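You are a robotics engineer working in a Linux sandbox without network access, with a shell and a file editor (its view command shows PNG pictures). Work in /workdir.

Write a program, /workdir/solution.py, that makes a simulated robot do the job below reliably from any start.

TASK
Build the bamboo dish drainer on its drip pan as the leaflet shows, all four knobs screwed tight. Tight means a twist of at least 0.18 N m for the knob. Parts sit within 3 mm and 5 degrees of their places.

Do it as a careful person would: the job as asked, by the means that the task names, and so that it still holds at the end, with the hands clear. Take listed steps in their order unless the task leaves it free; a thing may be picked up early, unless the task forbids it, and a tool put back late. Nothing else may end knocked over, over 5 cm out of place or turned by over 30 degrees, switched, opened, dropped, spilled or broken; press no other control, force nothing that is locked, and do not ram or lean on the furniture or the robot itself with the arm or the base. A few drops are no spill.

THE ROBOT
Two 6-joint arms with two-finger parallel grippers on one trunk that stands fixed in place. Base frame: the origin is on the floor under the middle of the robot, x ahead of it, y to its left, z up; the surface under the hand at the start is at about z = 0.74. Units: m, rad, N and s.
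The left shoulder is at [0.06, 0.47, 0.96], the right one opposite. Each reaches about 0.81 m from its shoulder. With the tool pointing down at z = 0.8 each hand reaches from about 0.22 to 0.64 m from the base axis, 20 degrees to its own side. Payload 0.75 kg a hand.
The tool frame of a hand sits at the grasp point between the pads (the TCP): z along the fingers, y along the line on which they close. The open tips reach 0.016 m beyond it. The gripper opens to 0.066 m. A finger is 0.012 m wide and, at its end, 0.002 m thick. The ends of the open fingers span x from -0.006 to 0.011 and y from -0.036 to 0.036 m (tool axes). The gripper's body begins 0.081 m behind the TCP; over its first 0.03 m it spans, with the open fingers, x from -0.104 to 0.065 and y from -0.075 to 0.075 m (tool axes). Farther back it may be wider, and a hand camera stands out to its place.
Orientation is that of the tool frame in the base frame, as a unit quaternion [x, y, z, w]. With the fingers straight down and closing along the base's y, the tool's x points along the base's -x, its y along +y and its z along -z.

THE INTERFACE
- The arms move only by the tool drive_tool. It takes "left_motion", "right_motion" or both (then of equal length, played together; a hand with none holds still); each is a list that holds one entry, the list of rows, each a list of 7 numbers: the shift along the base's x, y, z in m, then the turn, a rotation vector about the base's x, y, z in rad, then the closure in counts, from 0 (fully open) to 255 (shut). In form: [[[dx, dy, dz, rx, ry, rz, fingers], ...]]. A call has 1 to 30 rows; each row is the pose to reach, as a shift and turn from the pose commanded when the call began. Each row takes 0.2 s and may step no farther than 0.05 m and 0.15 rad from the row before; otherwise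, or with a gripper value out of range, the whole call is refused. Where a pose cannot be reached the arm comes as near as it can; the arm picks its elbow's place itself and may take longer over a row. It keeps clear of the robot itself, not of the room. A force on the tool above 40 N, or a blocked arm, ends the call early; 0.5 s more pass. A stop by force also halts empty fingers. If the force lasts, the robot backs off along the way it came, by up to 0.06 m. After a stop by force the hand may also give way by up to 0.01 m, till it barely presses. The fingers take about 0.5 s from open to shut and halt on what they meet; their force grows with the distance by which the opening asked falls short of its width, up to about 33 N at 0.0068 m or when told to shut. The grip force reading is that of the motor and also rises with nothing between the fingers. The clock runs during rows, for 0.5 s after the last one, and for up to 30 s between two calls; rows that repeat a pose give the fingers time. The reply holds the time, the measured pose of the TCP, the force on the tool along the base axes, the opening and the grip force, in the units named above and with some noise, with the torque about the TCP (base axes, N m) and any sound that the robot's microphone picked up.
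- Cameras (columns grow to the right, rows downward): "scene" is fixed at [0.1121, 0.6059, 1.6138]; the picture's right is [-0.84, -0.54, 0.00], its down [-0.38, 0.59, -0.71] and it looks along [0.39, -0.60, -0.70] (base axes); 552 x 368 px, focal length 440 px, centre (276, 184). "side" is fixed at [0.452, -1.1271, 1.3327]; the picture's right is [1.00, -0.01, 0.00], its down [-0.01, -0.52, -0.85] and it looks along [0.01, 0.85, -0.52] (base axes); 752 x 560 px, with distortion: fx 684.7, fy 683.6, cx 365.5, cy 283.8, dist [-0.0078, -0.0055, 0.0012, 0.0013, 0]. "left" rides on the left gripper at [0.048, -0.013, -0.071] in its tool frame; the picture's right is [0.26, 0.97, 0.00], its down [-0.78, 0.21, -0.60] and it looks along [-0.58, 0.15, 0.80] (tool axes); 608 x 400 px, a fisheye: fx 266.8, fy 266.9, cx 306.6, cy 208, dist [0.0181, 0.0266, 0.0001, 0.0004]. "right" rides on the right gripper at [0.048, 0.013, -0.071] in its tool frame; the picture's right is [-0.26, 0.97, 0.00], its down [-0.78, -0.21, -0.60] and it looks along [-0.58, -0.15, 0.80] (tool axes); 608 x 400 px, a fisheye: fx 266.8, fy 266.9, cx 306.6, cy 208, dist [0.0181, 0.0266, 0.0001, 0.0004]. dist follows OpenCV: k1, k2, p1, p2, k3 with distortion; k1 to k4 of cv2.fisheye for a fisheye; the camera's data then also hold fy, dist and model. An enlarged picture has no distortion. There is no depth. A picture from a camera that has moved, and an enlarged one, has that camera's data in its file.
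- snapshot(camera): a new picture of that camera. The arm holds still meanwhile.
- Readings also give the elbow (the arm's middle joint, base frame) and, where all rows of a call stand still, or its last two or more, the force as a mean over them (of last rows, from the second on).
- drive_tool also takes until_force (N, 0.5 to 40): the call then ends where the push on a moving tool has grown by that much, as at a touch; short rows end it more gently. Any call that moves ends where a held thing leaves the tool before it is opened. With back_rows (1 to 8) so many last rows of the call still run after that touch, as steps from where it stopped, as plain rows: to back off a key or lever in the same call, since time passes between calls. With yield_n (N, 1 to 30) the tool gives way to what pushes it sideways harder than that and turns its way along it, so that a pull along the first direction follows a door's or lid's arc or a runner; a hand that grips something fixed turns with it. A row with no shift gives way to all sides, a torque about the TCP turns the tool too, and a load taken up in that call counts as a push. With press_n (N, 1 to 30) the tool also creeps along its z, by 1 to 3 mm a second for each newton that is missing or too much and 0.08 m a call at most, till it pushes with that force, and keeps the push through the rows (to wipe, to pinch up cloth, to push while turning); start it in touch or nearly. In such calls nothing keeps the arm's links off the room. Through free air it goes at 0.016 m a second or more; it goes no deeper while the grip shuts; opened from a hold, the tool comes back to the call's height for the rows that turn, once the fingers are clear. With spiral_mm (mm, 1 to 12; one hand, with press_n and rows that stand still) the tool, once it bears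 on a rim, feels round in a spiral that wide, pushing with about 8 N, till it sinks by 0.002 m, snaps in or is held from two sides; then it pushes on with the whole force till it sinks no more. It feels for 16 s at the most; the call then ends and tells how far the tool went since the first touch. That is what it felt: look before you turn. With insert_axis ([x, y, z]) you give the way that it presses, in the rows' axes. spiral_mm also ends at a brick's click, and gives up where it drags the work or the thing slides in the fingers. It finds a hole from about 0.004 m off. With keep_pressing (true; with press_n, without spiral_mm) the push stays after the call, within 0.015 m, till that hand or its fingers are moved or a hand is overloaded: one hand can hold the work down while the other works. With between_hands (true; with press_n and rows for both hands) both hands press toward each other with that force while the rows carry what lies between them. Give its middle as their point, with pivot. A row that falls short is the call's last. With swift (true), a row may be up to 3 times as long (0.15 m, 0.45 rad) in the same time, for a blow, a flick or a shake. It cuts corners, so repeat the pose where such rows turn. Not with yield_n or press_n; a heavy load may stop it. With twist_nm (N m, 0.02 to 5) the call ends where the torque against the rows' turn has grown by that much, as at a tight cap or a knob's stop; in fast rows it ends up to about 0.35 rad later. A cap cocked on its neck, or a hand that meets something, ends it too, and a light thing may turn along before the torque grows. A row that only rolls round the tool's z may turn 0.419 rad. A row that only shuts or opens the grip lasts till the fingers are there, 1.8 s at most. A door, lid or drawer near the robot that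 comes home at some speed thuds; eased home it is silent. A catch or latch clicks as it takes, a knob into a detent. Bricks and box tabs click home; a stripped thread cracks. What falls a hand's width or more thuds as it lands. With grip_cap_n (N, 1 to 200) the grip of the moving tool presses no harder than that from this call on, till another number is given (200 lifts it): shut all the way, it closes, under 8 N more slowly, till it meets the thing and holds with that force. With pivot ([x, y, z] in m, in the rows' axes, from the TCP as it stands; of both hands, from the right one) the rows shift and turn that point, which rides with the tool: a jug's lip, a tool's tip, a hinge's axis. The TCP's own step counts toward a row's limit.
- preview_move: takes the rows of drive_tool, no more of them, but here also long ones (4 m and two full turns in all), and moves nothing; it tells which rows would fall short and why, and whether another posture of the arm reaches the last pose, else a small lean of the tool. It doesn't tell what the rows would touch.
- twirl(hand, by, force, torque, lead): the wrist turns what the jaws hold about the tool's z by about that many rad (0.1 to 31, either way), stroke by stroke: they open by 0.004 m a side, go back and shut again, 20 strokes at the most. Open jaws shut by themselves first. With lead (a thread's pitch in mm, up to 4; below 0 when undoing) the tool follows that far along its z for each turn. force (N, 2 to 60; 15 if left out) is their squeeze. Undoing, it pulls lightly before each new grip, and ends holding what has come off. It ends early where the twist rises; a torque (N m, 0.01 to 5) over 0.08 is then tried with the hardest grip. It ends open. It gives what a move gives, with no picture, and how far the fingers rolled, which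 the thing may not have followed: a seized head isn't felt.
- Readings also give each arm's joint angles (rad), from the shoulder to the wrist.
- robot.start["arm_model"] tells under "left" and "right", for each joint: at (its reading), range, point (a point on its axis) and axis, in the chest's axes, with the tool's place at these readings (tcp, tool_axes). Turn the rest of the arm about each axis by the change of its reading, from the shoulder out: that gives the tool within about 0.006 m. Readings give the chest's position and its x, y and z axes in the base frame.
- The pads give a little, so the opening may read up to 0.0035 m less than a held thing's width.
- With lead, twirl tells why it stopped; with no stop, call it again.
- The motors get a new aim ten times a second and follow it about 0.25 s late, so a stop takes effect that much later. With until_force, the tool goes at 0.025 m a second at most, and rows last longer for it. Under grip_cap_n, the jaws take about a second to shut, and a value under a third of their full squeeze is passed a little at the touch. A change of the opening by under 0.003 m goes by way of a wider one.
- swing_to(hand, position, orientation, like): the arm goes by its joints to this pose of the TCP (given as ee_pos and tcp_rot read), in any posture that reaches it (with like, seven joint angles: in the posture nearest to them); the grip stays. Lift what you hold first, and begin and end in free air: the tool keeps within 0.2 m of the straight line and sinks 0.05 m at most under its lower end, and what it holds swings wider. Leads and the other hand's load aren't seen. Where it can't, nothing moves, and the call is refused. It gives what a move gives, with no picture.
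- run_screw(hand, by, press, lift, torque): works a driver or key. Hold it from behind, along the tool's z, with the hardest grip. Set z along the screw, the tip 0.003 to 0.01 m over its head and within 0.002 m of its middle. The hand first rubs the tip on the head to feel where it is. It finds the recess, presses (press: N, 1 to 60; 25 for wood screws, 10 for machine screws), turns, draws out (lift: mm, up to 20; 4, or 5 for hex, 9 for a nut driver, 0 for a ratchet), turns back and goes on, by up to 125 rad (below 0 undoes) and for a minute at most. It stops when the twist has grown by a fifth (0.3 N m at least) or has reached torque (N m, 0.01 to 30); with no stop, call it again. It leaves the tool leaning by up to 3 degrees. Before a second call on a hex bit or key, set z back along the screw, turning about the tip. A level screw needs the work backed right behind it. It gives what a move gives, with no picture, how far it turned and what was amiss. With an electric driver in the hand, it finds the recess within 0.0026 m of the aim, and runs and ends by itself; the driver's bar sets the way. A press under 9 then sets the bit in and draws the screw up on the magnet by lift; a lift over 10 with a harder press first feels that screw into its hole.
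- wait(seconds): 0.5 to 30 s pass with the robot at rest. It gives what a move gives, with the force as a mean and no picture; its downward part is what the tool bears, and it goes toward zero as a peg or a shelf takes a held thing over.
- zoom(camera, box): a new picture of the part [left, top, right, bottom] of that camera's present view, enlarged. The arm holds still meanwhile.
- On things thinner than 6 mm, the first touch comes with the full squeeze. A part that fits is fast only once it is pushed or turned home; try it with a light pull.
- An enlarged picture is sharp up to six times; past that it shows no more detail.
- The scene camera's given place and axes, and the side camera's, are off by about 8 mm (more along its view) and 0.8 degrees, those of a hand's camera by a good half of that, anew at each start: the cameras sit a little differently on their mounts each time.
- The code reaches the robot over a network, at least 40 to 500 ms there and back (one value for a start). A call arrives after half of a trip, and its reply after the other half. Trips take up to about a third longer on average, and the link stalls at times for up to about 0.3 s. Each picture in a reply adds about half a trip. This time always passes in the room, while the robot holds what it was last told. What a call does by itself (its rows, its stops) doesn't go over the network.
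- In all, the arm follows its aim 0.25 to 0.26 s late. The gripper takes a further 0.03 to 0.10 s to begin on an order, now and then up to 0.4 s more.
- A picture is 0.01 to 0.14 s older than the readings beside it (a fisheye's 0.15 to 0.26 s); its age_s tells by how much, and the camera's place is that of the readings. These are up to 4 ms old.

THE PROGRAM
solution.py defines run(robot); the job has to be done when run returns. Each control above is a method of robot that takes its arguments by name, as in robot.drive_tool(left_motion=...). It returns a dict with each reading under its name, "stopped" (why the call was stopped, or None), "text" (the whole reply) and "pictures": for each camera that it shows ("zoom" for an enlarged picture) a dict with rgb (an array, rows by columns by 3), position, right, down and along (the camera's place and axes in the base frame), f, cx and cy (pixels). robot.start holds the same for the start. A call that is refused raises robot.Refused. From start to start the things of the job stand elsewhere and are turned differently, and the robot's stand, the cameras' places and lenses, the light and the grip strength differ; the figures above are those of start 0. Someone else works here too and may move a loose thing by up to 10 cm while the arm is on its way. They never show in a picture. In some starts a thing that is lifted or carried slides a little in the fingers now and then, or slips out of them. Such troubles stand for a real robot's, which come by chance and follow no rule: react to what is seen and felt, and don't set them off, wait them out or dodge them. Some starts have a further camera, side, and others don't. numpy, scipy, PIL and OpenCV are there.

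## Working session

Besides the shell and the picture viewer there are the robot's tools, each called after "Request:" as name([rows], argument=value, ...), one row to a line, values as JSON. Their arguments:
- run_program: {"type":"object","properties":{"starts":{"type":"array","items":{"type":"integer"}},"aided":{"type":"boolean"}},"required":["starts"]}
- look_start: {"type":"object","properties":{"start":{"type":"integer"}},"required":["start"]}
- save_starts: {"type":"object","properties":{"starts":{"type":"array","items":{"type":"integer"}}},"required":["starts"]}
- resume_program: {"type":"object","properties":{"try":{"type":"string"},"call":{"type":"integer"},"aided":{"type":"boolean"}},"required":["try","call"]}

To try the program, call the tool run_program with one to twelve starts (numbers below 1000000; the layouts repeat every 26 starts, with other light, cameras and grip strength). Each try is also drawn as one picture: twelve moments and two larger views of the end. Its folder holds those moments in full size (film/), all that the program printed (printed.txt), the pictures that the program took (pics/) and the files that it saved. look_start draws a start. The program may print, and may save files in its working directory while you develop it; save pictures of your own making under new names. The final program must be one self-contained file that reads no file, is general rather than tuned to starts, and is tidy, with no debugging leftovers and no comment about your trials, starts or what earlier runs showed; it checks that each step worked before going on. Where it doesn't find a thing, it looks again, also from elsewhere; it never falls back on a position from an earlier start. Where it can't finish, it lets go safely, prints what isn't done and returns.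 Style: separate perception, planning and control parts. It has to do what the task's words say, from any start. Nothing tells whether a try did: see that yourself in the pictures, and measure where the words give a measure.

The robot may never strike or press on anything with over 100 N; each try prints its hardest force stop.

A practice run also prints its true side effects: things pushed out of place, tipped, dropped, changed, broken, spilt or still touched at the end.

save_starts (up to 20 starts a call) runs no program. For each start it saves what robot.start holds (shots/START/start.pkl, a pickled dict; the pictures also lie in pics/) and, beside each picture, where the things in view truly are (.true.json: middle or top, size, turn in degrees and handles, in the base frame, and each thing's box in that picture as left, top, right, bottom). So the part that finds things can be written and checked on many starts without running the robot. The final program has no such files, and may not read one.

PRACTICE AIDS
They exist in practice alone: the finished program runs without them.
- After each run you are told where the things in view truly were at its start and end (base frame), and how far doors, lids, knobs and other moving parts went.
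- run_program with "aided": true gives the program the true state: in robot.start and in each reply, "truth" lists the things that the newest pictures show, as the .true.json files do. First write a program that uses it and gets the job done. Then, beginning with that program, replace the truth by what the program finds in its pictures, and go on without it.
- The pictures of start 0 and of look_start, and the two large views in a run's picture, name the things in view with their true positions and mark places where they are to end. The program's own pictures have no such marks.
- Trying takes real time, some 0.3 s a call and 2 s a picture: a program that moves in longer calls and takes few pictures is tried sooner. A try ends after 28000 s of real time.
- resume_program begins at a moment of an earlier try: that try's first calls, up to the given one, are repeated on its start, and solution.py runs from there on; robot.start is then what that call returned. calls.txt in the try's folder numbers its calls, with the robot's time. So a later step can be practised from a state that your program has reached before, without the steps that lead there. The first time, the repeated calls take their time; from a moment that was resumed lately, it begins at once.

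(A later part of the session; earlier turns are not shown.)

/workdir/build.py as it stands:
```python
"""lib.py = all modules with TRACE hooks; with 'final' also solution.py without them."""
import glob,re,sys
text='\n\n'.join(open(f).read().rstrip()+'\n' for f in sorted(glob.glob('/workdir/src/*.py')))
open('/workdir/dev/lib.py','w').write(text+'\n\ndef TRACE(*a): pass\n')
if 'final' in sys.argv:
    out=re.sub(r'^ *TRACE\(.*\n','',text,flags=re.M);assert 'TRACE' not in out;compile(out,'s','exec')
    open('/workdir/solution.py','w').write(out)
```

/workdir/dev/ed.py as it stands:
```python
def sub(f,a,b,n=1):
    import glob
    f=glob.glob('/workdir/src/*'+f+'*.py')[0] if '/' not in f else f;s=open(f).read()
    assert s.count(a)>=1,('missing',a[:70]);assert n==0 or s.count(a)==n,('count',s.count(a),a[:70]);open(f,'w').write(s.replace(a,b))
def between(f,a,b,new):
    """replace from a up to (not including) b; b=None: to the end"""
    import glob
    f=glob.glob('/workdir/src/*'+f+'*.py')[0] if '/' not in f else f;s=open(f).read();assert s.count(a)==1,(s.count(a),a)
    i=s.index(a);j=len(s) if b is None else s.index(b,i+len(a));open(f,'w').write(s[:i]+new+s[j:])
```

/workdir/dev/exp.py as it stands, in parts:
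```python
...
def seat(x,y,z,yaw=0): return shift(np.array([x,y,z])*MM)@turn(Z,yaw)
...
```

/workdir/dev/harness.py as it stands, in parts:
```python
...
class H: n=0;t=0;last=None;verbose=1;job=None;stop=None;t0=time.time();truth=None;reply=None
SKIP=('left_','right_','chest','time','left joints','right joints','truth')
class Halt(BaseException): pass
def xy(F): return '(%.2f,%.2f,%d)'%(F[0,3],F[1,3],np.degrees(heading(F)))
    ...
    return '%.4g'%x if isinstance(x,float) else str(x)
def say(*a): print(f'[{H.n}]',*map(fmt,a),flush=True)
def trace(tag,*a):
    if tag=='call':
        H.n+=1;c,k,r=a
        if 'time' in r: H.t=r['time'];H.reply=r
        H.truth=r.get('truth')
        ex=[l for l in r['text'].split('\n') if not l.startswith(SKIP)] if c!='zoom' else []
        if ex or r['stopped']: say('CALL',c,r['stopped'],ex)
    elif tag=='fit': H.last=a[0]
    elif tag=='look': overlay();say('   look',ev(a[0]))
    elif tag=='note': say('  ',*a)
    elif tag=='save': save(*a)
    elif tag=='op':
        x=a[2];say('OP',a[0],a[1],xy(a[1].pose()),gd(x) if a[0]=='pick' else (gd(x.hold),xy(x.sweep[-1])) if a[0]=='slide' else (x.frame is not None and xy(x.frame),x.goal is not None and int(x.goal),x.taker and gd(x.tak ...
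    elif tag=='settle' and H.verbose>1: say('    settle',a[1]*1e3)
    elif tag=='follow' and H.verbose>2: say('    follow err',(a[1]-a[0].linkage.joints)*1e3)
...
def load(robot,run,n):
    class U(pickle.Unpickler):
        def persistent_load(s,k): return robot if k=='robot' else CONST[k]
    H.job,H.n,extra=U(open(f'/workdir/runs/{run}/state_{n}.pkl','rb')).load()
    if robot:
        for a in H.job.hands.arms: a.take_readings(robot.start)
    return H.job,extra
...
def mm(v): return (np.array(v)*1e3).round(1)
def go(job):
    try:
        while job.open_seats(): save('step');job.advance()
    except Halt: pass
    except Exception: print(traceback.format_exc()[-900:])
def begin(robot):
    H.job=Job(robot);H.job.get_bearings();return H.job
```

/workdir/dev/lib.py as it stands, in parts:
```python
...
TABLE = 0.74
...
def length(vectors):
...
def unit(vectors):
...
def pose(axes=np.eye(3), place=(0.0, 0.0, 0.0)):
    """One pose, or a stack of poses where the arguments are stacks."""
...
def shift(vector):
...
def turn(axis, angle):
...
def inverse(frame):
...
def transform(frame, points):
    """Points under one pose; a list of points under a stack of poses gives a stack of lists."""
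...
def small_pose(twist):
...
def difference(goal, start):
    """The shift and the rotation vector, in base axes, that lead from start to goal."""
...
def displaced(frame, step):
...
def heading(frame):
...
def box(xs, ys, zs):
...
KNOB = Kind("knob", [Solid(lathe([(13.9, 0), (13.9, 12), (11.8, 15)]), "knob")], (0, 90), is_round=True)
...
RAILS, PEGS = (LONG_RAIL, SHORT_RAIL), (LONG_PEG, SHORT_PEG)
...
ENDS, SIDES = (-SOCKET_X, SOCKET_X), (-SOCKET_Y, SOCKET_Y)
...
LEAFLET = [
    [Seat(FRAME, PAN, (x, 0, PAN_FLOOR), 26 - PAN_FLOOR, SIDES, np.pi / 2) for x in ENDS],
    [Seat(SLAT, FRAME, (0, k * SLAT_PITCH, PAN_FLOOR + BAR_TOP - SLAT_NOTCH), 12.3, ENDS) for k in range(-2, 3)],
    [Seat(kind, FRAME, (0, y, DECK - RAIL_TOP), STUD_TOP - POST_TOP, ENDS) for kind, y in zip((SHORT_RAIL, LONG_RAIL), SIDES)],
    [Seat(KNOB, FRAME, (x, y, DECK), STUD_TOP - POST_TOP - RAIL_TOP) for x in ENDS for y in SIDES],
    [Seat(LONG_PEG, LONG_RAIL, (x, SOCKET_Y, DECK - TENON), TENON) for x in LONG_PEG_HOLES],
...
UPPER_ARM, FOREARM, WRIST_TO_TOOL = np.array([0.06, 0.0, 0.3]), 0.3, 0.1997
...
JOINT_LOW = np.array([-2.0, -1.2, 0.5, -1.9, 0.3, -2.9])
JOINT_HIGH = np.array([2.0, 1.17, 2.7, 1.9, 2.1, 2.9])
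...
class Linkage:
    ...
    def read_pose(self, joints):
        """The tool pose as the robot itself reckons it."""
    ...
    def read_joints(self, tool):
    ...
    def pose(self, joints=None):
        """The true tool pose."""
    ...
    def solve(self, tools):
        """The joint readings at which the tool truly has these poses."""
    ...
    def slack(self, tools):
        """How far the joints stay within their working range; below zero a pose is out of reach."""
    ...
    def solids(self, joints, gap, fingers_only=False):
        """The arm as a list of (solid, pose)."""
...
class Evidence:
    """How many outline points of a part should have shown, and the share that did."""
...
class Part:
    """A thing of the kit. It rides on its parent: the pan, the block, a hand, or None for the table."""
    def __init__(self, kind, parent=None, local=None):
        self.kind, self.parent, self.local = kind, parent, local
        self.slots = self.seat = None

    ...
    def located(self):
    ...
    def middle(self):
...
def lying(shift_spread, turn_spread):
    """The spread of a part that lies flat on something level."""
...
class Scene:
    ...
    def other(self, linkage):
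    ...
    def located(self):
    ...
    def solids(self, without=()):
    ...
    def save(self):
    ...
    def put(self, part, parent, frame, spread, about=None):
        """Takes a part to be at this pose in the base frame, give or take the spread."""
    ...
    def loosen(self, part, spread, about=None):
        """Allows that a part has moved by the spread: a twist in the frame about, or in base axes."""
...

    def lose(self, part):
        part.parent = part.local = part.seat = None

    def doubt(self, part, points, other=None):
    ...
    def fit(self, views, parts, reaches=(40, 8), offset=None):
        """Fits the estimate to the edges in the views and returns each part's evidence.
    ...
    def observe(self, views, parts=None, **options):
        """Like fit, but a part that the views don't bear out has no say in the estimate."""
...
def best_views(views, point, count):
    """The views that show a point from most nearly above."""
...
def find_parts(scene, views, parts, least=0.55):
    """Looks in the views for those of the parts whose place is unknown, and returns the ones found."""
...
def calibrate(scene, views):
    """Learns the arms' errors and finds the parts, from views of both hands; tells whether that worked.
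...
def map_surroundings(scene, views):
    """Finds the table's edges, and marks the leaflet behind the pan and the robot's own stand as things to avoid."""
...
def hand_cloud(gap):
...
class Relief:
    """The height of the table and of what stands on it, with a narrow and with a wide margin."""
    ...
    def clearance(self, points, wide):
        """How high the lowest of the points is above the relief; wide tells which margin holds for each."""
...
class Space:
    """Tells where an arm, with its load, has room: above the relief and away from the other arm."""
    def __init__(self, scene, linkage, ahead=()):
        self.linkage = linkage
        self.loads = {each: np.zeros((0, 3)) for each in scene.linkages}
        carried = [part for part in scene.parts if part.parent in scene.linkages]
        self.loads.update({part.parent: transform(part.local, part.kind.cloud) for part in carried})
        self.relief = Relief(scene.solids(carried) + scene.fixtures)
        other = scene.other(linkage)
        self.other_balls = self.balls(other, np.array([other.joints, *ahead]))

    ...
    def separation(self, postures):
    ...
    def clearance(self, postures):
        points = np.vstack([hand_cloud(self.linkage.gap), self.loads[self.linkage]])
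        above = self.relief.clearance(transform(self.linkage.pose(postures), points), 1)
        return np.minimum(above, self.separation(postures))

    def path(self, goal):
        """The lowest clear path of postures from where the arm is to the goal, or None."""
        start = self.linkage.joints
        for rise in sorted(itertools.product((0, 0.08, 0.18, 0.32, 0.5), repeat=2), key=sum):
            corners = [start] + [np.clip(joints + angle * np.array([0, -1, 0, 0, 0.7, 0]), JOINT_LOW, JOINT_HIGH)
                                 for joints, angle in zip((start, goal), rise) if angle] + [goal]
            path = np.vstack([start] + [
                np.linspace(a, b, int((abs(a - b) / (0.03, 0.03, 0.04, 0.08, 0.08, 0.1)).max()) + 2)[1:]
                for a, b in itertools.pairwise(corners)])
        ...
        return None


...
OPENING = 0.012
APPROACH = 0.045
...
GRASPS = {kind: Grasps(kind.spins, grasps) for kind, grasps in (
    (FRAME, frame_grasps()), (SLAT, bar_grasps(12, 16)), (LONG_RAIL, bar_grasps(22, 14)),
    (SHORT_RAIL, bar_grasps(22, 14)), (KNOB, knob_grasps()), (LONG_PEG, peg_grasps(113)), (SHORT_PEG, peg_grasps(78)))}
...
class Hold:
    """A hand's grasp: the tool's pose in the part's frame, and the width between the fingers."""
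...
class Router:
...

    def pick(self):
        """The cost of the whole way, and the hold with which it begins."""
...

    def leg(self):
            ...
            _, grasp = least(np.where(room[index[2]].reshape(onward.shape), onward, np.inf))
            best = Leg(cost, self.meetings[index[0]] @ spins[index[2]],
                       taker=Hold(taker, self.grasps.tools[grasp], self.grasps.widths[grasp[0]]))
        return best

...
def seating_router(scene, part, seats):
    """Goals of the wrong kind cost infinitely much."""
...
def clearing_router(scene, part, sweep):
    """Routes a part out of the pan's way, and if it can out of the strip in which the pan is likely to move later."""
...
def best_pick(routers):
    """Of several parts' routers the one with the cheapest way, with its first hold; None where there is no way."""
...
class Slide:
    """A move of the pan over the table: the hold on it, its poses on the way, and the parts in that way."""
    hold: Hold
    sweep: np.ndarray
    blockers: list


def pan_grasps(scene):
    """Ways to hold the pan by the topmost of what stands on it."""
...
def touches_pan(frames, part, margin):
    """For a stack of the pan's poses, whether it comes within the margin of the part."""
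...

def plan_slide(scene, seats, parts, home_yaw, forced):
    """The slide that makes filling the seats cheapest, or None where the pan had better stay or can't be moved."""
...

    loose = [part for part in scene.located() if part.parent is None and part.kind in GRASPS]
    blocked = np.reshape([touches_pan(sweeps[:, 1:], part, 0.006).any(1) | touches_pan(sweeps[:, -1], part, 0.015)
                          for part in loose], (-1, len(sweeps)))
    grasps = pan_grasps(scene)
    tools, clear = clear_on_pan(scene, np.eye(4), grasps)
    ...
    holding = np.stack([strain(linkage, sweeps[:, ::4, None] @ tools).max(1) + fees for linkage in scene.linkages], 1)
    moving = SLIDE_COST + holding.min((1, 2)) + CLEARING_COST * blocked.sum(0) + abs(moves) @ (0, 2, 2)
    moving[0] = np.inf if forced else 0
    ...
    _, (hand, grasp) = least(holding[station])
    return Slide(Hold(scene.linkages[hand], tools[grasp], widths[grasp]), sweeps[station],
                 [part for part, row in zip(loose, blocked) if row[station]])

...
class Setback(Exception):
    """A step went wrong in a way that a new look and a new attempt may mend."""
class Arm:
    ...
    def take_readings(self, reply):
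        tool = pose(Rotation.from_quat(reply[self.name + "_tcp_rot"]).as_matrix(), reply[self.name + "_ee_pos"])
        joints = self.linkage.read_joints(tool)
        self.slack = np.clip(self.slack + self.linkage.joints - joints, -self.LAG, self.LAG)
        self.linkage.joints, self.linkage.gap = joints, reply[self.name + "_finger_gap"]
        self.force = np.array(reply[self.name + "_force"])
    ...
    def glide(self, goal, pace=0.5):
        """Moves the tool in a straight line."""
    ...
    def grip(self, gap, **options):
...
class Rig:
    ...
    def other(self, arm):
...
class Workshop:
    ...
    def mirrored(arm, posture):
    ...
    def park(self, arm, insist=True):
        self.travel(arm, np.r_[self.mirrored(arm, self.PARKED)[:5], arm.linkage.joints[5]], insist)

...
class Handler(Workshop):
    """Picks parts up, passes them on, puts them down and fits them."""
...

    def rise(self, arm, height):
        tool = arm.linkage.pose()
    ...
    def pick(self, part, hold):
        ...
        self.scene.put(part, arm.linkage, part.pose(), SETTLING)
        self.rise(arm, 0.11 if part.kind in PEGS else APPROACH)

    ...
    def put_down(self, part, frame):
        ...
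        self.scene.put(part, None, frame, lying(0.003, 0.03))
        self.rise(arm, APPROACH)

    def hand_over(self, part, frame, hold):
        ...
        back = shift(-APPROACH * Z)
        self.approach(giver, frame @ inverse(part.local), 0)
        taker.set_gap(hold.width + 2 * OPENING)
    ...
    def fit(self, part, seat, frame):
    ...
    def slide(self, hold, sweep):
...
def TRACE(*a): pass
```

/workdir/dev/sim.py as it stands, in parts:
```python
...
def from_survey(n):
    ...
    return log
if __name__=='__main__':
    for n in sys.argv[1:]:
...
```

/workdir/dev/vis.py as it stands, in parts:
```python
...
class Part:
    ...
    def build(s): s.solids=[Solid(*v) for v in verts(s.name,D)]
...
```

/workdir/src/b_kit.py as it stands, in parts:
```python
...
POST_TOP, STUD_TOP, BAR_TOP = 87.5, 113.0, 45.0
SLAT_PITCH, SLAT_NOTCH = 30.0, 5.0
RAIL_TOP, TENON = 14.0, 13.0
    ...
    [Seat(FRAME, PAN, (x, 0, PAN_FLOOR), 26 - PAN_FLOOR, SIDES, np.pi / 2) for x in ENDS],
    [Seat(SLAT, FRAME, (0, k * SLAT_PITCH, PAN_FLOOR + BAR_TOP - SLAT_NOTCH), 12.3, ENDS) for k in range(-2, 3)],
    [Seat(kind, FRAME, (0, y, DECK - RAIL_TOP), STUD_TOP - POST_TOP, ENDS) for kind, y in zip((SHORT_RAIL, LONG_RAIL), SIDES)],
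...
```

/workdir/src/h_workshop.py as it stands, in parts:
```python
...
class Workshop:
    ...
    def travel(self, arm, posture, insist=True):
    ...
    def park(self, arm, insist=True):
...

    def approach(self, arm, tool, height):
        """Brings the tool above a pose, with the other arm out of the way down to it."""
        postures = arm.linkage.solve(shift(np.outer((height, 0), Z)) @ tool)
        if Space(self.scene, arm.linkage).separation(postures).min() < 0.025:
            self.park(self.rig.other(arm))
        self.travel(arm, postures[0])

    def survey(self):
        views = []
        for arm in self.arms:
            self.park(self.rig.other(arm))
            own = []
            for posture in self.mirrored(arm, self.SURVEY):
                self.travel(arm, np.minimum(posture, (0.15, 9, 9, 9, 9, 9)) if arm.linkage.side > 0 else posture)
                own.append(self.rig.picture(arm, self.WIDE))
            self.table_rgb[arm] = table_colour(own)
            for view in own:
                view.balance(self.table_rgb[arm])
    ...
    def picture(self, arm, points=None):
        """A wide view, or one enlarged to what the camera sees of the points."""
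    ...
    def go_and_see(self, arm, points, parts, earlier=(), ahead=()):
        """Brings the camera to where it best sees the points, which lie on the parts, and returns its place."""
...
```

View /workdir/runs/015_start2/film.png

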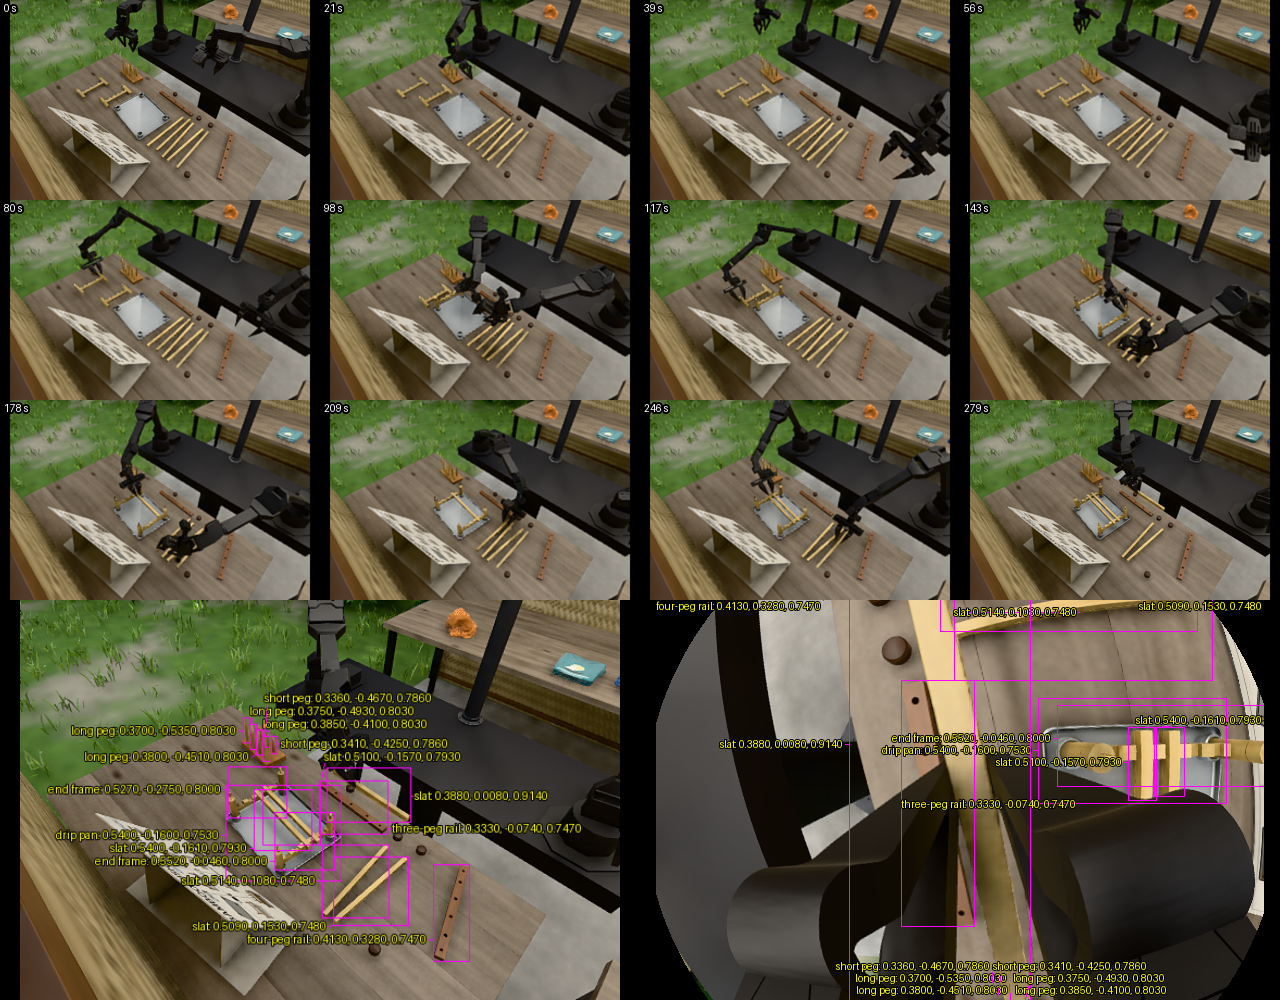

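```bash
cd /workdir && python3 - <<'E'
from PIL import Image
im=Image.open('runs/015_start9/film.png');im.crop((0,400,1280,1000)).save('pics/m1.png')
E
```

```text
(no output)
```

View /workdir/pics/m1.png

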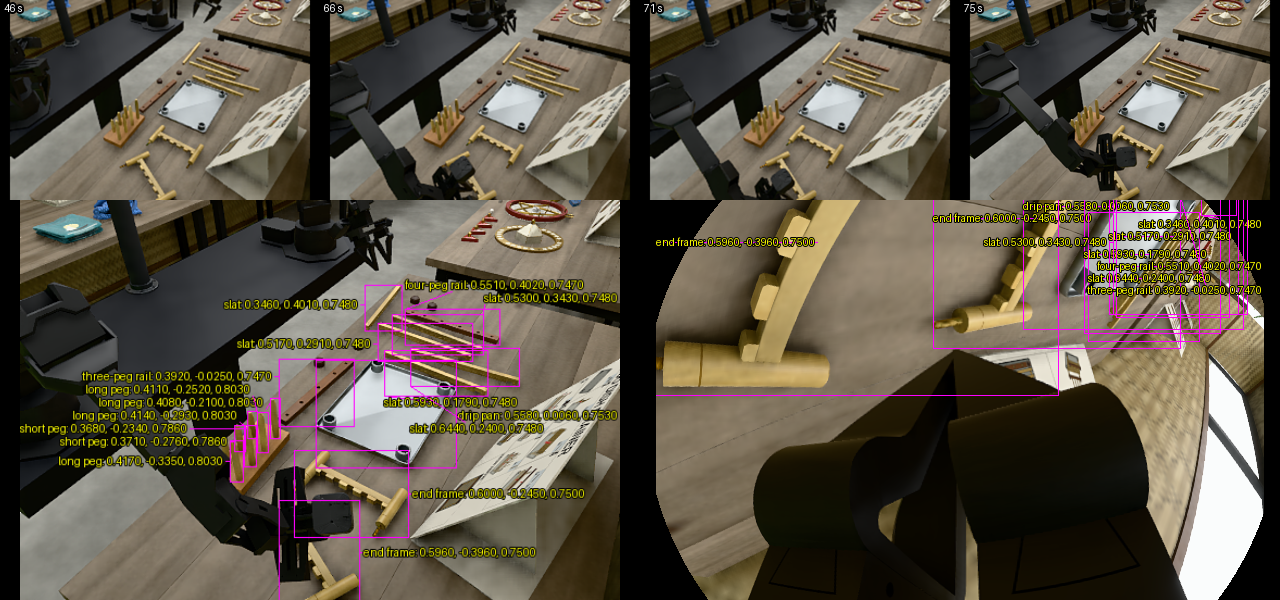

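```bash
cd /workdir && cat > src/j_job.py <<'E'
# ======================================================================================
# The job
# ======================================================================================

class Job:
    """Works through the leaflet's steps. Each move is chosen afresh from the scene as it then is."""

    def __init__(self, robot):
        self.hands = Handler(robot)
        self.scene = self.hands.scene
        self.home_yaw = self.planned_step = self.slide = None

    def get_bearings(self):
        scene = self.scene
        views = self.hands.survey()
        if not calibrate(scene, views) or not scene.pan.located:
            raise Setback("the parts can't be made out")
        map_surroundings(scene, views)
        if scene.pan.pose()[:2, 1] @ (1, -0.3) < 0:
            scene.put(scene.pan, None, scene.pan.pose() @ turn(Z, np.pi), lying(0.002, 0.01))
        self.home_yaw = heading(scene.pan.pose())

    def open_seats(self):
        taken = [part.seat for part in self.scene.parts]
        return next(filter(None, ([seat for seat in step if seat not in taken] for step in LEAFLET)), [])

    def router(self, part):
        seats = self.open_seats()
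        if self.slide or not any(seat.kind is part.kind for seat in seats):
            return clearing_router(self.scene, part, self.slide.sweep if self.slide else ())
        return seating_router(self.scene, part, seats)

    def carry_on(self, router):
        part = router.part
        while part.parent in self.scene.linkages:
            leg = router.leg()
            TRACE("op", "leg", part, leg)
            if leg.frame is None:
                raise Setback(f"there is no way on for the {part}")
            if leg.taker:
                self.hands.hand_over(part, leg.frame, leg.taker)
            elif router.seating and leg.goal is not None:
                self.hands.fit(part, self.open_seats()[leg.goal], leg.frame)
            else:
                self.hands.put_down(part, leg.frame)

    def move_one_of(self, parts):
        plan = best_pick([self.router(part) for part in parts])
        if plan:
            router, hold = plan
            TRACE("op", "pick", router.part, hold)
            self.hands.pick(router.part, hold)
            self.carry_on(router)
        return bool(plan)

    def move_pan(self):
        blockers = self.slide.blockers(self.scene)
        if blockers and self.move_one_of(blockers):
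            return
        slide, self.slide = self.slide, None
        if blockers:
            raise Setback("the pan's way can't be cleared")
        TRACE("op", "slide", self.scene.pan, slide)
        self.hands.slide(slide.hold, slide.sweep)

    def advance(self):
        scene, seats = self.scene, self.open_seats()
        parts = [part for part in scene.located() if not part.seat and any(seat.kind is part.kind for seat in seats)]
        step = next(step for step in LEAFLET if seats[0] in step)
        held = [part for part in scene.parts if part.parent in scene.linkages]
        if not all(part.located for part in scene.parts):
            self.hands.seek()
        elif held:
            self.carry_on(self.router(held[0]))
        elif self.slide:
            self.move_pan()
        elif step is not self.planned_step:
            self.planned_step, self.slide = step, plan_slide(scene, seats, parts, self.home_yaw, False)
        elif not self.move_one_of(parts):
            self.slide = plan_slide(scene, seats, parts, self.home_yaw, True)
            if not self.slide:
                raise Setback("no part can be brought to its place")


def run(robot):
    job = Job(robot)
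    job.get_bearings()
    while job.open_seats():
        job.advance()
E
cd dev; cat > e1.py <<'E'
from ed import *
sub('b_kit','SLAT_NOTCH = 30.0, 5.0','SLAT_NOTCH = 30.0, 4.0')
sub('b_kit','12.3, ENDS','11.3, ENDS')
sub('f_gr','''    """A move of the pan over the table: the hold on it, its poses on the way, and the parts in that way."""
    hold: Hold
    sweep: np.ndarray
    blockers: list
''','''    """A move of the pan over the table: the hold on it, and its poses on the way."""
    hold: Hold
    sweep: np.ndarray

    def blockers(self, scene):
        return [part for part, blocks in obstructions(scene, self.sweep).items() if blocks]
''')
sub('f_gr','''def plan_slide(''','''def obstructions(scene, sweeps):
    """For each part that lies on the table, whether it is in the way of the pan's sweeps."""
    return {part: touches_pan(sweeps[..., 1:, :, :], part, 0.006).any(-1) | touches_pan(sweeps[..., -1, :, :], part, 0.015)
            for part in scene.located() if part.parent is None and part.kind in GRASPS}


def plan_slide(''')
between('f_gr','''    loose = [part for part in scene.located() if part.parent is None and part.kind in GRASPS]
    blocked''','''    grasps = pan_grasps(scene)''','''    blocked = sum(obstructions(scene, sweeps).values())
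''')
sub('f_gr','blocked.sum(0)','blocked')
sub('f_gr',''', sweeps[station],
                 [part for part, row in zip(loose, blocked) if row[station]])''',', sweeps[station])')
sub('e_sp','''    def path(self, goal):''','''    def headroom(self, tool, least):
        """The least height above a pose at which the hand and its load are free to travel, as far as it is in reach."""
        heights = np.arange(least, 0.16, 0.005)
        tools = shift(np.outer(heights, Z)) @ tool
        last = np.r_[self.linkage.slack(tools[1:]) < -0.2, True]
        return heights[np.argmax(last | (self.relief.clearance(transform(tools, self.points), 1) > 0.008))]

    def path(self, goal):''')
sub('e_sp','''        points = np.vstack([hand_cloud(self.linkage.gap), self.loads[self.linkage]])
        above = self.relief.clearance(transform(self.linkage.pose(postures), points), 1)''','''        above = self.relief.clearance(transform(self.linkage.pose(postures), self.points), 1)''')
sub('e_sp','''        self.relief = Relief(scene.solids(carried)''','''        self.points = np.vstack([hand_cloud(linkage.gap), self.loads[linkage]])
        self.relief = Relief(scene.solids(carried)''')
between('h_wo','''    def approach(''','''    def survey(''','''    def approach(self, arm, tool, height):
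        """Brings the tool to a height above a pose, with the other arm out of the way down to it."""
        space = Space(self.scene, arm.linkage)
        headroom = space.headroom(tool, height)
        postures = arm.linkage.solve(shift(np.outer((headroom, 0), Z)) @ tool)
        if space.separation(postures).min() < 0.025:
            self.park(self.rig.other(arm))
        self.travel(arm, postures[0])

    def withdraw(self, arm, least=0.03):
        """Lifts the hand straight up until it is free to travel."""
        tool = arm.linkage.pose()
        height = Space(self.scene, arm.linkage).headroom(tool, least)
        if height:
            arm.glide(shift(height * Z) @ tool)

''')
open('/workdir/src/h_workshop.py','a').write('''
    def seek(self):
        """Looks for the parts whose places are unknown: first where they were last, then all over the table."""
        scene = self.scene
        places = [part.last_place[:2] for part in scene.parts if part.local is None and part.last_place is not None]
        rounds = [(scene.table[0, 0] + x, y) for x in (0.1, 0.3) for y in np.linspace(*scene.table[:, 1] + (0.15, -0.15), 4)]
        for place in places + rounds:
            if all(part.located for part in scene.parts):
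                return
            area = np.r_[place, TABLE] + box((-0.14, 0.14), (-0.14, 0.14), (0,))
            arm = min(self.arms, key=lambda each: length(each.linkage.shoulder[:2] - place) + bool(self.held(each)))
            self.park(self.rig.other(arm))
            eyes, views = [], []
            for _ in range(2):
                eyes.append(self.go_and_see(arm, area, scene.parts, eyes))
                views.append(self.picture(arm))
            TRACE("views", views)
            self.review(views)
        if not all(part.located for part in scene.parts):
            raise Setback("some parts are nowhere to be seen")

    def review(self, views):
        """Finds afresh those loose parts that the views don't show in their places."""
        scene = self.scene
        loose = [part for part in scene.located() if part.parent is None]
        for part in loose:
            scene.loosen(part, lying(0.001, 0.005))
        evidence = scene.observe(views, reaches=(12, 6))
        TRACE("look", evidence)
        for part in loose:
            if evidence[part].refutes and best_views(views, part.middle(), 1):
                scene.lose(part)
        found = find_parts(scene, views, scene.parts)
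        if found:
            evidence = scene.observe(views, reaches=(8, 4))
            TRACE("look", evidence)
''')
sub('d_per','self.slots = self.seat = None','self.slots = self.seat = self.last_place = None')
sub('d_per','''    def lose(self, part):
''','''    def lose(self, part):
        part.last_place = part.middle()
''')
between('i_ha','    def rise(','    def pick(','''    def recover(self):
        """After a setback: notes what the hands have lost, frees them from what they shouldn't hold and lifts them clear."""
        for arm in self.arms:
            part = self.held(arm)
            if part and arm.linkage.gap < 0.004:
                self.scene.lose(part)
            if not self.held(arm) and arm.closure == 255:
                arm.grip(arm.linkage.gap + OPENING)
            self.withdraw(arm, 0)

''')
sub('i_ha','self.rise(arm, 0.11 if part.kind in PEGS else APPROACH)','self.withdraw(arm, 0.11 if part.kind in PEGS else APPROACH)')
sub('i_ha','self.rise(arm, APPROACH)','self.withdraw(arm)',0)
sub('/workdir/dev/harness.py',"def say(*a): print(f'[{H.n}]',*map(fmt,a),flush=True)","def say(*a): print(f'[{H.n}]',*map(fmt,a),flush=True,file=open('log.txt','a') if '/runs/' in os.getcwd() else sys.stdout)")
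sub('/workdir/dev/harness.py',"    elif tag=='note':","    elif tag=='views': pass\n    elif tag=='lead' and H.n>34: say('    lead',a[0],float(a[1]),a[2]*1e3,[round(float(x),2) for x in a[3]])\n    elif tag=='note':")
sub('/workdir/dev/harness.py',"        H.truth=r.get('truth')\n","        H.truth=r.get('truth');print(H.n,c,H.t,'%.2f %.2f'%(time.time()-H.t0,time.process_time()),file=open('times.txt','a'))\n")
between('/workdir/dev/harness.py','def go(job):','def begin','''def go(job,limit=6):
    try:
        while job.open_seats() and limit:
            save('step')
            try: job.advance()
            except Setback as s: say('SETBACK',s);limit-=1;save('setback');job.hands.recover()
    except Halt: pass
    except Exception: say(traceback.format_exc()[-900:])
''')
E
python3 e1.py; cd ..; python3 build.py
cat > solution.py <<'E'
import sys; sys.path.insert(0,'/workdir/dev')
from harness import *
def run(robot):
    H.verbose=2;H.stop=lambda name,x: name=='lined' and x[0].kind is KNOB
    go(load(robot,*{'2':('015_start2',149),'9':('015_start9',34)}[os.getcwd().split('start')[-1].split('_')[0]])[0])
E
```

```text
(no output)
```

Request:
resume_program(try="015_start2", call=149, aided=true)

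```text
start 2: the program ran to its end; ended at 242 s after 0 calls; force stops 0; side effects: none; picture: runs/016_start2/film.png
truly, at the start (base frame, m): drip pan middle [0.541, -0.16, 0.753], turned -96.0 degrees; end frame middle [0.554, -0.39, 0.75], turned -94.0 degrees; end frame middle [0.618, -0.562, 0.75], turned -91.0 degrees; slat middle [0.523, 0.027, 0.748], turned -3.0 degrees; slat middle [0.506, 0.07, 0.748], turned 0.0 degrees; slat middle [0.514, 0.108, 0.748], turned 4.0 degrees; slat middle [0.509, 0.153, 0.748], turned -3.0 degrees; slat middle [0.503, 0.195, 0.748], turned 2.0 degrees; four-peg rail middle [0.413, 0.328, 0.747], turned 18.0 degrees; long peg middle [0.385, -0.41, 0.803], turned -97.0 degrees; long peg middle [0.38, -0.451, 0.803], turned -97.0 degrees; long peg middle [0.375, -0.493, 0.803], turned -97.0 degrees; long peg middle [0.37, -0.535, 0.803], turned -97.0 degrees; three-peg rail middle [0.333, -0.074, 0.747], turned -92.0 degrees; short peg middle [0.341, -0.425, 0.786], turned -97.0 degrees; short peg middle [0.336, -0.467, 0.786], turned -97.0 degrees
truly, at the end (base frame, m): drip pan middle [0.54, -0.16, 0.753], turned -96.0 degrees; end frame middle [0.552, -0.046, 0.8], turned 84.0 degrees; end frame middle [0.527, -0.275, 0.8], turned -96.0 degrees; slat middle [0.51, -0.157, 0.793], turned 84.0 degrees; slat middle [0.54, -0.161, 0.793], turned 84.0 degrees; slat middle [0.514, 0.108, 0.748], turned 4.0 degrees; slat middle [0.509, 0.153, 0.748], turned -3.0 degrees; slat middle [0.503, 0.195, 0.748], turned 2.0 degrees; four-peg rail middle [0.413, 0.328, 0.747], turned 18.0 degrees; long peg middle [0.385, -0.41, 0.803], turned -97.0 degrees; long peg middle [0.38, -0.451, 0.803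], turned -97.0 degrees; long peg middle [0.375, -0.493, 0.803], turned -97.0 degrees; long peg middle [0.37, -0.535, 0.803], turned -97.0 degrees; three-peg rail middle [0.333, -0.074, 0.747], turned -92.0 degrees; short peg middle [0.341, -0.425, 0.786], turned -97.0 degrees; short peg middle [0.336, -0.467, 0.786], turned -97.0 degrees
```

```bash
cd /workdir; cat runs/016_start2/log.txt | tail -8
```

```text
  File "/workdir/dev/harness.py", line 52, in go
    try: job.advance()
         ~~~~~~~~~~~^^
  File "/workdir/dev/lib.py", line 2119, in advance
    elif self.slide:
         ^^^^^^^^^^
AttributeError: 'Job' object has no attribute 'slide'
```

```bash
cd /workdir/dev && cat > e1.py <<'E'
from ed import *
sub('/workdir/dev/harness.py',"    if robot:\n","""    for p in H.job.scene.parts: p.__dict__={**Part(p.kind).__dict__,**p.__dict__}
    for k,v in PATCH.items(): H.job.__dict__.setdefault(k,v)
    if robot:
""")
sub('/workdir/dev/harness.py',"class Halt(","PATCH=dict(slide=None)\nclass Halt(")
E
python3 e1.py; cat > mock.py <<'E'
"""Runs the whole job on a kinematic mock robot without pictures."""
from harness import *
import harness,sim
class Mock:
    class Refused(Exception): pass
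    def __init__(s,n):
        s.start=pickle.load(open(f'/workdir/shots/{n}/start.pkl','rb'));s.t=0;s.gap={h:.066 for h in('left','right')};s.width=.02;s.rng=np.random.default_rng(int(os.environ.get('SEED',0)))
        s.cmd={h:pose(Rotation.from_quat(s.start[h+'_tcp_rot']).as_matrix(),s.start[h+'_ee_pos']) for h in s.gap};s.pics=0
    def reply(s,text=''):
        r=dict(time=s.t,text=text,stopped=None)
        for a in H.job.hands.arms:
            h=a.name;q=a.linkage.read_joints(s.cmd[h]);q=q+a.sag(q);q=np.clip(a.linkage.joints,q-a.LAG,q+a.LAG);T=a.linkage.read_pose(q)
            r.update({h+'_tcp_rot':Rotation.from_matrix(T[:3,:3]).as_quat(),h+'_ee_pos':T[:3,3],h+'_finger_gap':s.gap[h],h+'_force':[0,0,0],h+'_torque':[0,0,0]})
        return r
    def drive_tool(s,**k):
        for h in s.gap:
            if h+'_motion' in k:
                R=np.array(k[h+'_motion'][0]);assert len(R)<=30;T=[s.cmd[h]]+[displaced(s.cmd[h],r[:6]) for r in R];D=np.array([difference(b,a) for a,b in zip(T,T[1:])])
                assert length(D[:,:3]).max()<=.05 and length(D[:,3:]).max()<=.15,D
                s.cmd[h]=T[-1];s.t+=.7+.2*len(R);s.gap[h]=(1-R[-1,6]/255)*.0655 if R[-1,6]<255 else min(s.gap[h],s.width-.0012) if len(R)==1 and not R[0,:6].any() else s.gap[h]
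        return s.reply()
    def twirl(s,**k): s.t+=20;s.gap[k['hand']]=.036;return s.reply('tight')
def mock(n):
    r=Mock(n);job=H.job=Job(r);H.n=0;s=sim.from_survey(n);h=job.hands
    for a,l in zip(h.arms,s.linkages): l.joints=a.linkage.joints;a.linkage=l
    job.scene=h.scene=s;job.home_yaw=heading(s.pan.pose())
    def picture(*a): r.pics+=1
    def observe(views,**k):
        for p in s.parts:
            if p.parent in s.linkages: p.local=small_pose(r.rng.normal(size=6)*[5e-4,2e-4,5e-4,.002,.008,.002])@p.local
        s.covariance*=.01
        return {p:Evidence(100,.9) for p in s.located()}
    h.picture=picture;s.observe=observe;c=h.close_on
    def close_on(arm,part,hold,*a): r.width=hold.width;c(arm,part,hold,*a)
    h.close_on=close_on
    log=[];harness.save=lambda *a:None
    def say2(*a):
        t=' '.join(map(fmt,a))
        if V: print(H.n,t)
        elif a[0]=='OP': log.append(' '+str(a[2])[:4]+':'+a[4] if a[1]=='pick' else ' SLIDE'+a[4][0][0]+a[4][1] if a[1]=='slide' else ':'+a[4][2] if a[4][2] else '' if a[4][1] is not False and not job.slide else '>%s'%a[4][0])
        elif a[0]=='SETBACK' or 'Error' in t: log.append(' !!'+t)
    harness.say=say2;t=time.time();go(job);print(n,'calls',H.n,'pics',r.pics,'t %d cpu %d'%(r.t,time.time()-t),'DONE' if not job.open_seats() else 'FAIL',''.join(log),flush=True)
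if __name__=='__main__':
    V='v' in sys.argv
    for n in sys.argv[1:]:
        if n!='v': mock(n)
E
(python3 mock.py 2 0 3 > /tmp/a.txt 2>&1 &  python3 mock.py 9 5 8 > /tmp/b.txt 2>&1; wait); cat /tmp/a.txt /tmp/b.txt | cut -c1-1100
```

```text
2 calls 25 pics 9 t 37 cpu 2 FAIL  end :R85/45 end :R85/52 !!SETBACK the right arm has no clear path end :R85/52 !!SETBACK the right arm has no clear path end :R85/52 !!SETBACK the right arm has no clear path end :R85/52 !!SETBACK the right arm has no clear path end :R85/52 !!SETBACK the right arm has no clear path end :R85/52 !!SETBACK the right arm has no clear path
0 calls 54 pics 20 t 78 cpu 7 FAIL  end :R84/60 end :R12/90>(0.61,-0.57,-61) end :R85/45 thre:R0/0 !!SETBACK the right arm has no clear path thre:R0/0 !!SETBACK the right arm has no clear path thre:R0/0 !!SETBACK the right arm has no clear path thre:R0/0 !!SETBACK the right arm has no clear path thre:R0/0 !!SETBACK the right arm has no clear path thre:R0/0 !!SETBACK the right arm has no clear path
3 calls 54 pics 20 t 87 cpu 15 FAIL  end :R85/45 end :R15/90>(0.55,-0.55,-60) end :R85/45 thre:R0/0 !!SETBACK the right arm has no clear path thre:R0/0 !!SETBACK the right arm has no clear path thre:R0/0 !!SETBACK the right arm has no clear path thre:R0/0 !!SETBACK the right arm has no clear path thre:R0/0 !!SETBACK the right arm has no clear path thre:R0/0 !!SETBACK the right arm has no clear path
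9 calls 319 pics 136 t 556 cpu 17 FAIL  end :R85/45 end :R13/90:L85/45 thre:R2/12>(0.57,-0.30,-125) knob:L0/0>(0.51,0.45,62) SLIDER(0.43,0.00,-88) slat:L0/0 slat:L2/12 slat:L2/12 slat:L2/24 slat:L2/24 thre:R2/12 four:L57/12 knob:L1/18>(0.60,0.26,-152) SLIDEL(0.43,0.27,-88) knob:L0/0 knob:L0/0 knob:L0/0 knob:L2/18>(0.47,0.59,-90) knob:L0/0 SLIDEL(0.43,0.00,-88) long:R2/15 !!SETBACK the left arm has no clear path long:R2/15 !!SETBACK the left arm has no clear path long:R2/15 !!SETBACK the left arm has no clear path long:R2/15 !!SETBACK the left arm has no clear path long:R2/15 !!SETBACK the left arm has no clear path long:R2/15 !!SETBACK the left arm has no clear path
5 calls 25 pics 9 t 37 cpu 3 FAIL  end :R85/45 end :R84/45 !!SETBACK the right arm has no clear path end :R84/45 !!SETBACK the right arm has no clear path end :R84/45 !!SETBACK the right arm has no clear path end :R84/45 !!SETBACK the right arm has no clear path end :R84/45 !!SETBACK the right arm has no clear path end :R84/45 !!SETBACK the right arm has no clear path
8 calls 178 pics 69 t 325 cpu 14 FAIL  end :R12/90>(0.64,-0.46,-59) end :R85/52 end :R12/90:L85/45 thre:R0/0>(0.57,-0.42,39) SLIDER(0.48,-0.03,-92) slat:L27/12 slat:L2/24 slat:L32/24 slat:L32/36:R32/24 SLIDEL(0.48,-0.06,-92) slat:L32/36:R32/24 !!SETBACK the right arm has no clear path:R32/24 !!SETBACK the right arm has no clear path:R32/24 !!SETBACK the right arm has no clear path:R32/24 !!SETBACK the right arm has no clear path:R32/24 !!SETBACK the right arm has no clear path:R32/24 !!SETBACK the right arm has no clear path
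```

```bash
cd /workdir/dev && cat > e1.py <<'E'
from ed import *
between('e_sp','''    def path(self, goal):''','''

# ======================================================================================
# Planning: where to look''','''    def raised(self, joints, height):
        """The posture with the hand so much higher, and drawn in as far as the arm's length demands."""
        tool = self.linkage.pose(joints)
        wrist = transform(tool, -WRIST_TO_TOOL * Z) - self.linkage.shoulder
        spare = np.sqrt(max(max(length(wrist), 0.595) ** 2 - (wrist[2] + height) ** 2, 0.04)) - length(wrist[:2])
        return self.linkage.solve(shift(height * Z + min(spare, 0) * unit(wrist * (1, 1, 0))) @ tool)

    def detours(self, start, goal):
        """Lists of postures by way of which a path may lead, the plainest first."""
        def ends(heights):
            return [np.clip(self.raised(joints, height), np.minimum(JOINT_LOW, joints), np.maximum(JOINT_HIGH, joints))
                    for joints, height in zip((start, goal), heights)]

        yield from map(ends, sorted(itertools.product((0, 0.04, 0.08, 0.14, 0.22), repeat=2), key=sum))
        chance = np.random.default_rng(0)
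        for spread in np.linspace(0.2, 0.8, 80):
            first, last = ends(chance.uniform(0, 0.15, 2))
            middle = (first + last) / 2 + chance.normal(0, spread, 6) * (0.5, 0.5, 0.5, 1, 1, 1) - (0, spread / 2, 0, 0, 0, 0)
            yield [first, np.clip(middle, JOINT_LOW, JOINT_HIGH), last]

    def path(self, goal):
        """A clear path of postures from where the arm is to the goal, or None."""
        start = self.linkage.joints
        best = -0.012, None
        for detour in self.detours(start, goal) if self.separation(goal[None])[0] > -0.005 else ():
            path = np.vstack([start] + [
                np.linspace(a, b, int((abs(a - b) / (0.03, 0.03, 0.04, 0.08, 0.08, 0.1)).max() + 1.99))[1:]
                for a, b in itertools.pairwise([start, *detour, goal])] + [goal])
            places, room = self.linkage.pose(path)[:, :3, 3], self.clearance(path)
            wanted = np.minimum(*(room[end] + length(places - places[end]) / 4 for end in (0, -1)))
            spare = (room - np.minimum(wanted - 0.003, 0.02)).min()
            if spare > best[0]:
                best = spare, path[1:]
            if spare > 0:
                break
        return best[1]
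''')
E
python3 e1.py; cd ..; python3 build.py; cd dev; cat > mk.sh <<'E'
#!/bin/bash
cd /workdir; python3 build.py; cd dev
echo "$@" | xargs -n1 -P2 python3 mock.py 2>&1 | cut -c1-${W:-1000}
E
chmod +x mk.sh; ./mk.sh 2 0 3 9 5 8
```

```text
2 calls 91 pics 37 t 171 cpu 14 FAIL  end :R85/45 end :R85/52 slat:R62/24 slat:R92/36 slat:L32/36:R32/24 !!SETBACK the right arm has no clear path:R32/24 !!SETBACK the right arm has no clear path:R32/24 !!SETBACK the right arm has no clear path:R32/24 !!SETBACK the right arm has no clear path:R32/24 !!SETBACK the right arm has no clear path:R32/24 !!SETBACK the right arm has no clear path
0 calls 242 pics 93 t 399 cpu 21 FAIL  end :R84/60 end :R12/90>(0.61,-0.57,-61) end :R85/45 thre:R0/0>(0.56,-0.47,36) SLIDER(0.53,-0.15,-89) slat:L32/24:R32/36 slat:L32/24:R32/36 slat:L32/24:R32/36 slat:L32/36:R32/24 SLIDER(0.55,-0.15,-99) slat:L92/36:R2/24 thre:R0/0 four:L58/24:R33/36 !!SETBACK the right arm has no clear path:R33/36 !!SETBACK the right arm has no clear path:R33/36 !!SETBACK the right arm has no clear path:R33/36 !!SETBACK the right arm has no clear path:R33/36 !!SETBACK the right arm has no clear path:R33/36 !!SETBACK the right arm has no clear path
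3 calls 478 pics 205 t 817 cpu 22 DONE  end :R85/45 end :R15/90>(0.55,-0.55,-60) end :R85/45 thre:R0/0>(0.52,-0.47,31) knob:R0/0>(0.54,-0.40,16) slat:L2/12>(0.50,0.37,-2) SLIDEL(0.43,-0.06,-87) slat:L2/12 slat:L2/24 slat:L2/24 slat:L32/24 slat:L2/24>(0.38,0.36,-98) slat:L32/24 thre:R0/0 four:L2/12>(0.45,0.37,-124) four:L33/36 knob:L0/0 knob:R0/0 knob:L0/0>(0.59,0.36,140) knob:L0/0>(0.45,0.48,-127) SLIDEL(0.43,0.27,-87) knob:L0/0 knob:L0/0 SLIDEL(0.43,-0.12,-87) long:R0/0 long:R2/15 long:R2/15 long:R3/30 shor:R0/0 shor:R0/0 shor:R0/0
9 calls 435 pics 199 t 733 cpu 16 DONE  end :R85/45 end :R13/90:L85/45 thre:R2/12>(0.57,-0.30,-125) knob:L0/0>(0.51,0.45,130) SLIDER(0.43,0.00,-88) slat:L0/0 slat:L2/12 slat:L2/12 slat:L2/24 slat:L2/24 thre:R2/12 four:L57/12 knob:L1/18>(0.60,0.26,-152) SLIDEL(0.43,0.27,-88) knob:L0/0 knob:L0/0 knob:L0/0 knob:L1/18>(0.49,0.52,-36) knob:L0/0 SLIDEL(0.43,0.00,-88) long:R2/15 long:R3/30 long:R0/45 long:R0/45 shor:R0/0 shor:R0/0 shor:R2/15
8 calls 182 pics 69 t 335 cpu 11 FAIL  end :R12/90>(0.64,-0.46,-59) end :R85/52 end :R12/90:L85/45 thre:R0/0>(0.57,-0.42,-140) SLIDER(0.48,-0.03,-92) slat:L27/12 slat:L2/24 slat:L32/24 slat:L32/36:R32/24 SLIDEL(0.48,-0.06,-92) slat:L32/36:R32/24 !!SETBACK the right arm has no clear path:R32/24 !!SETBACK the right arm has no clear path:R32/24 !!SETBACK the right arm has no clear path:R32/24 !!SETBACK the right arm has no clear path:R32/24 !!SETBACK the right arm has no clear path:R32/24 !!SETBACK the right arm has no clear path
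5 calls 465 pics 206 t 783 cpu 21 DONE  end :R85/45 end :R84/45 SLIDER(0.54,-0.18,174) slat:R0/0 slat:L27/24>(0.47,-0.01,-5) slat:R27/24 slat:L27/24>(0.47,-0.01,174) slat:R27/24 slat:L27/24>(0.47,-0.01,-5) slat:R27/24 slat:L27/24>(0.47,-0.01,174) slat:R62/12 thre:R88/24 four:L32/24:R28/90 knob:L0/0>(0.48,0.32,68) SLIDER(0.50,0.15,-165) knob:L0/0 knob:L0/0 knob:L2/18>(0.51,0.34,76) knob:L0/0 SLIDEL(0.47,0.33,-165) knob:L0/0 SLIDEL(0.45,-0.06,-175) long:R0/0 long:R0/0 long:R2/15 long:R2/15 shor:R3/15 shor:R3/30 shor:R3/30
```

```bash
cd /workdir/dev && cat > d4.py <<'E'
import mock
from mock import *
mock.V=False
p=Space.path
def path(s,goal):
    r=p(s,goal)
    if r is None:
        print('start',s.linkage.joints,'goal',goal,'other',H.job.scene.other(s.linkage).joints,'sep',s.separation(np.array([s.linkage.joints,goal])),s.clearance(np.array([s.linkage.joints,goal])))
        print(s.clearance(np.linspace(s.linkage.joints,goal,40))*1e3);raise Halt()
    return r
Space.path=path
for n in sys.argv[1:]: mock.mock(n)
E
sed -i 's/^from mock import \*/from harness import */' d4.py; python3 d4.py 2 8 | cut -c1-250
```

```text
start [ 1.175  1.067  0.784 -0.625  1.076 -1.722] goal [0.217 0.517 1.764 0.889 0.793 1.303] other [-0.488  1.097  0.793 -1.389  0.967 -1.752] sep [0.046 0.082] [0.039 0.013]
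[  38.925   26.477   13.499  -13.104 -128.123 -114.072  -94.557 -110.856 -115.064 -118.855 -141.408 -156.852 -163.749 -127.759 -134.174 -207.324 -211.335 -144.413
 -132.523 -131.91  -143.748 -140.084 -134.926 -128.339 -108.532 -112.4   -102.211  -91.074  -67.178  -60.619  -52.515  -39.232  -25.863    1.318    2.382    7.207
  -68.959  -65.614    4.604   13.258]
2 calls 64 pics 28 t 116 cpu 5 FAIL  end :R85/45 end :R85/52 slat:R62/24 slat:R92/36
start [-0.2   -0.35   1.95   0.     1.4    0.824] goal [ 0.995  1.125  0.193 -0.262  2.191 -0.754] other [-0.683  0.573  1.33  -0.626  0.906 -1.931] sep [ 0.396 -0.054] [ 0.291 -0.054]
[290.605 294.064 297.144 299.842 302.155 304.084 283.438 279.335 262.333 238.914 220.509 210.123 210.983 189.754 187.633 182.393 180.026 174.751 174.388 170.961 176.73
 162.915 162.337 155.311 141.92  128.568 115.354 101.728  88.282  75.369  63.387  51.249  27.659   4.209 -18.745 -39.933 -52.512 -42.559 -44.394 -54.193]
8 calls 177 pics 69 t 331 cpu 11 FAIL  end :R12/90>(0.64,-0.46,-59) end :R85/52 end :R12/90:L85/45 thre:R0/0>(0.57,-0.42,-140) SLIDER(0.48,-0.03,-92) slat:L27/12 slat:L2/24 slat:L32/24 slat:L32/36:R32/24 SLIDEL(0.48,-0.06,-92) slat:L32/36:R32/24
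```

```bash
cd /workdir/dev && cat > e1.py <<'E'
from ed import *
sub('f_gr','''            best = Leg(cost, self.meetings[index[0]] @ spins[index[2]],
                       taker=Hold(taker, self.grasps.tools[grasp], self.grasps.widths[grasp[0]]))''','''            hold = Hold(taker, inverse(spins[index[2]]) @ self.grasps.tools[grasp], self.grasps.widths[grasp[0]])
            best = Leg(cost, self.meetings[index[0]] @ spins[index[2]], taker=hold)''')
sub('i_ha','''        self.approach(giver, frame''','''        self.park(taker)
        self.approach(giver, frame''')
sub('h_wo','''        self.travel(arm, np.r_[self.mirrored(arm, self.PARKED)[:5], arm.linkage.joints[5]], insist)''','''        posture = np.r_[self.mirrored(arm, self.PARKED)[:5], arm.linkage.joints[5]]
        if abs(posture - arm.linkage.joints).max() > 0.1:
            self.travel(arm, posture, insist)''')
E
python3 e1.py; W=130 ./mk.sh 2 0 8 1 4 6
```

```text
Still running in the background as job /tmp/bash_jobs.1000/b5067a772e08 (pid 3909).
```

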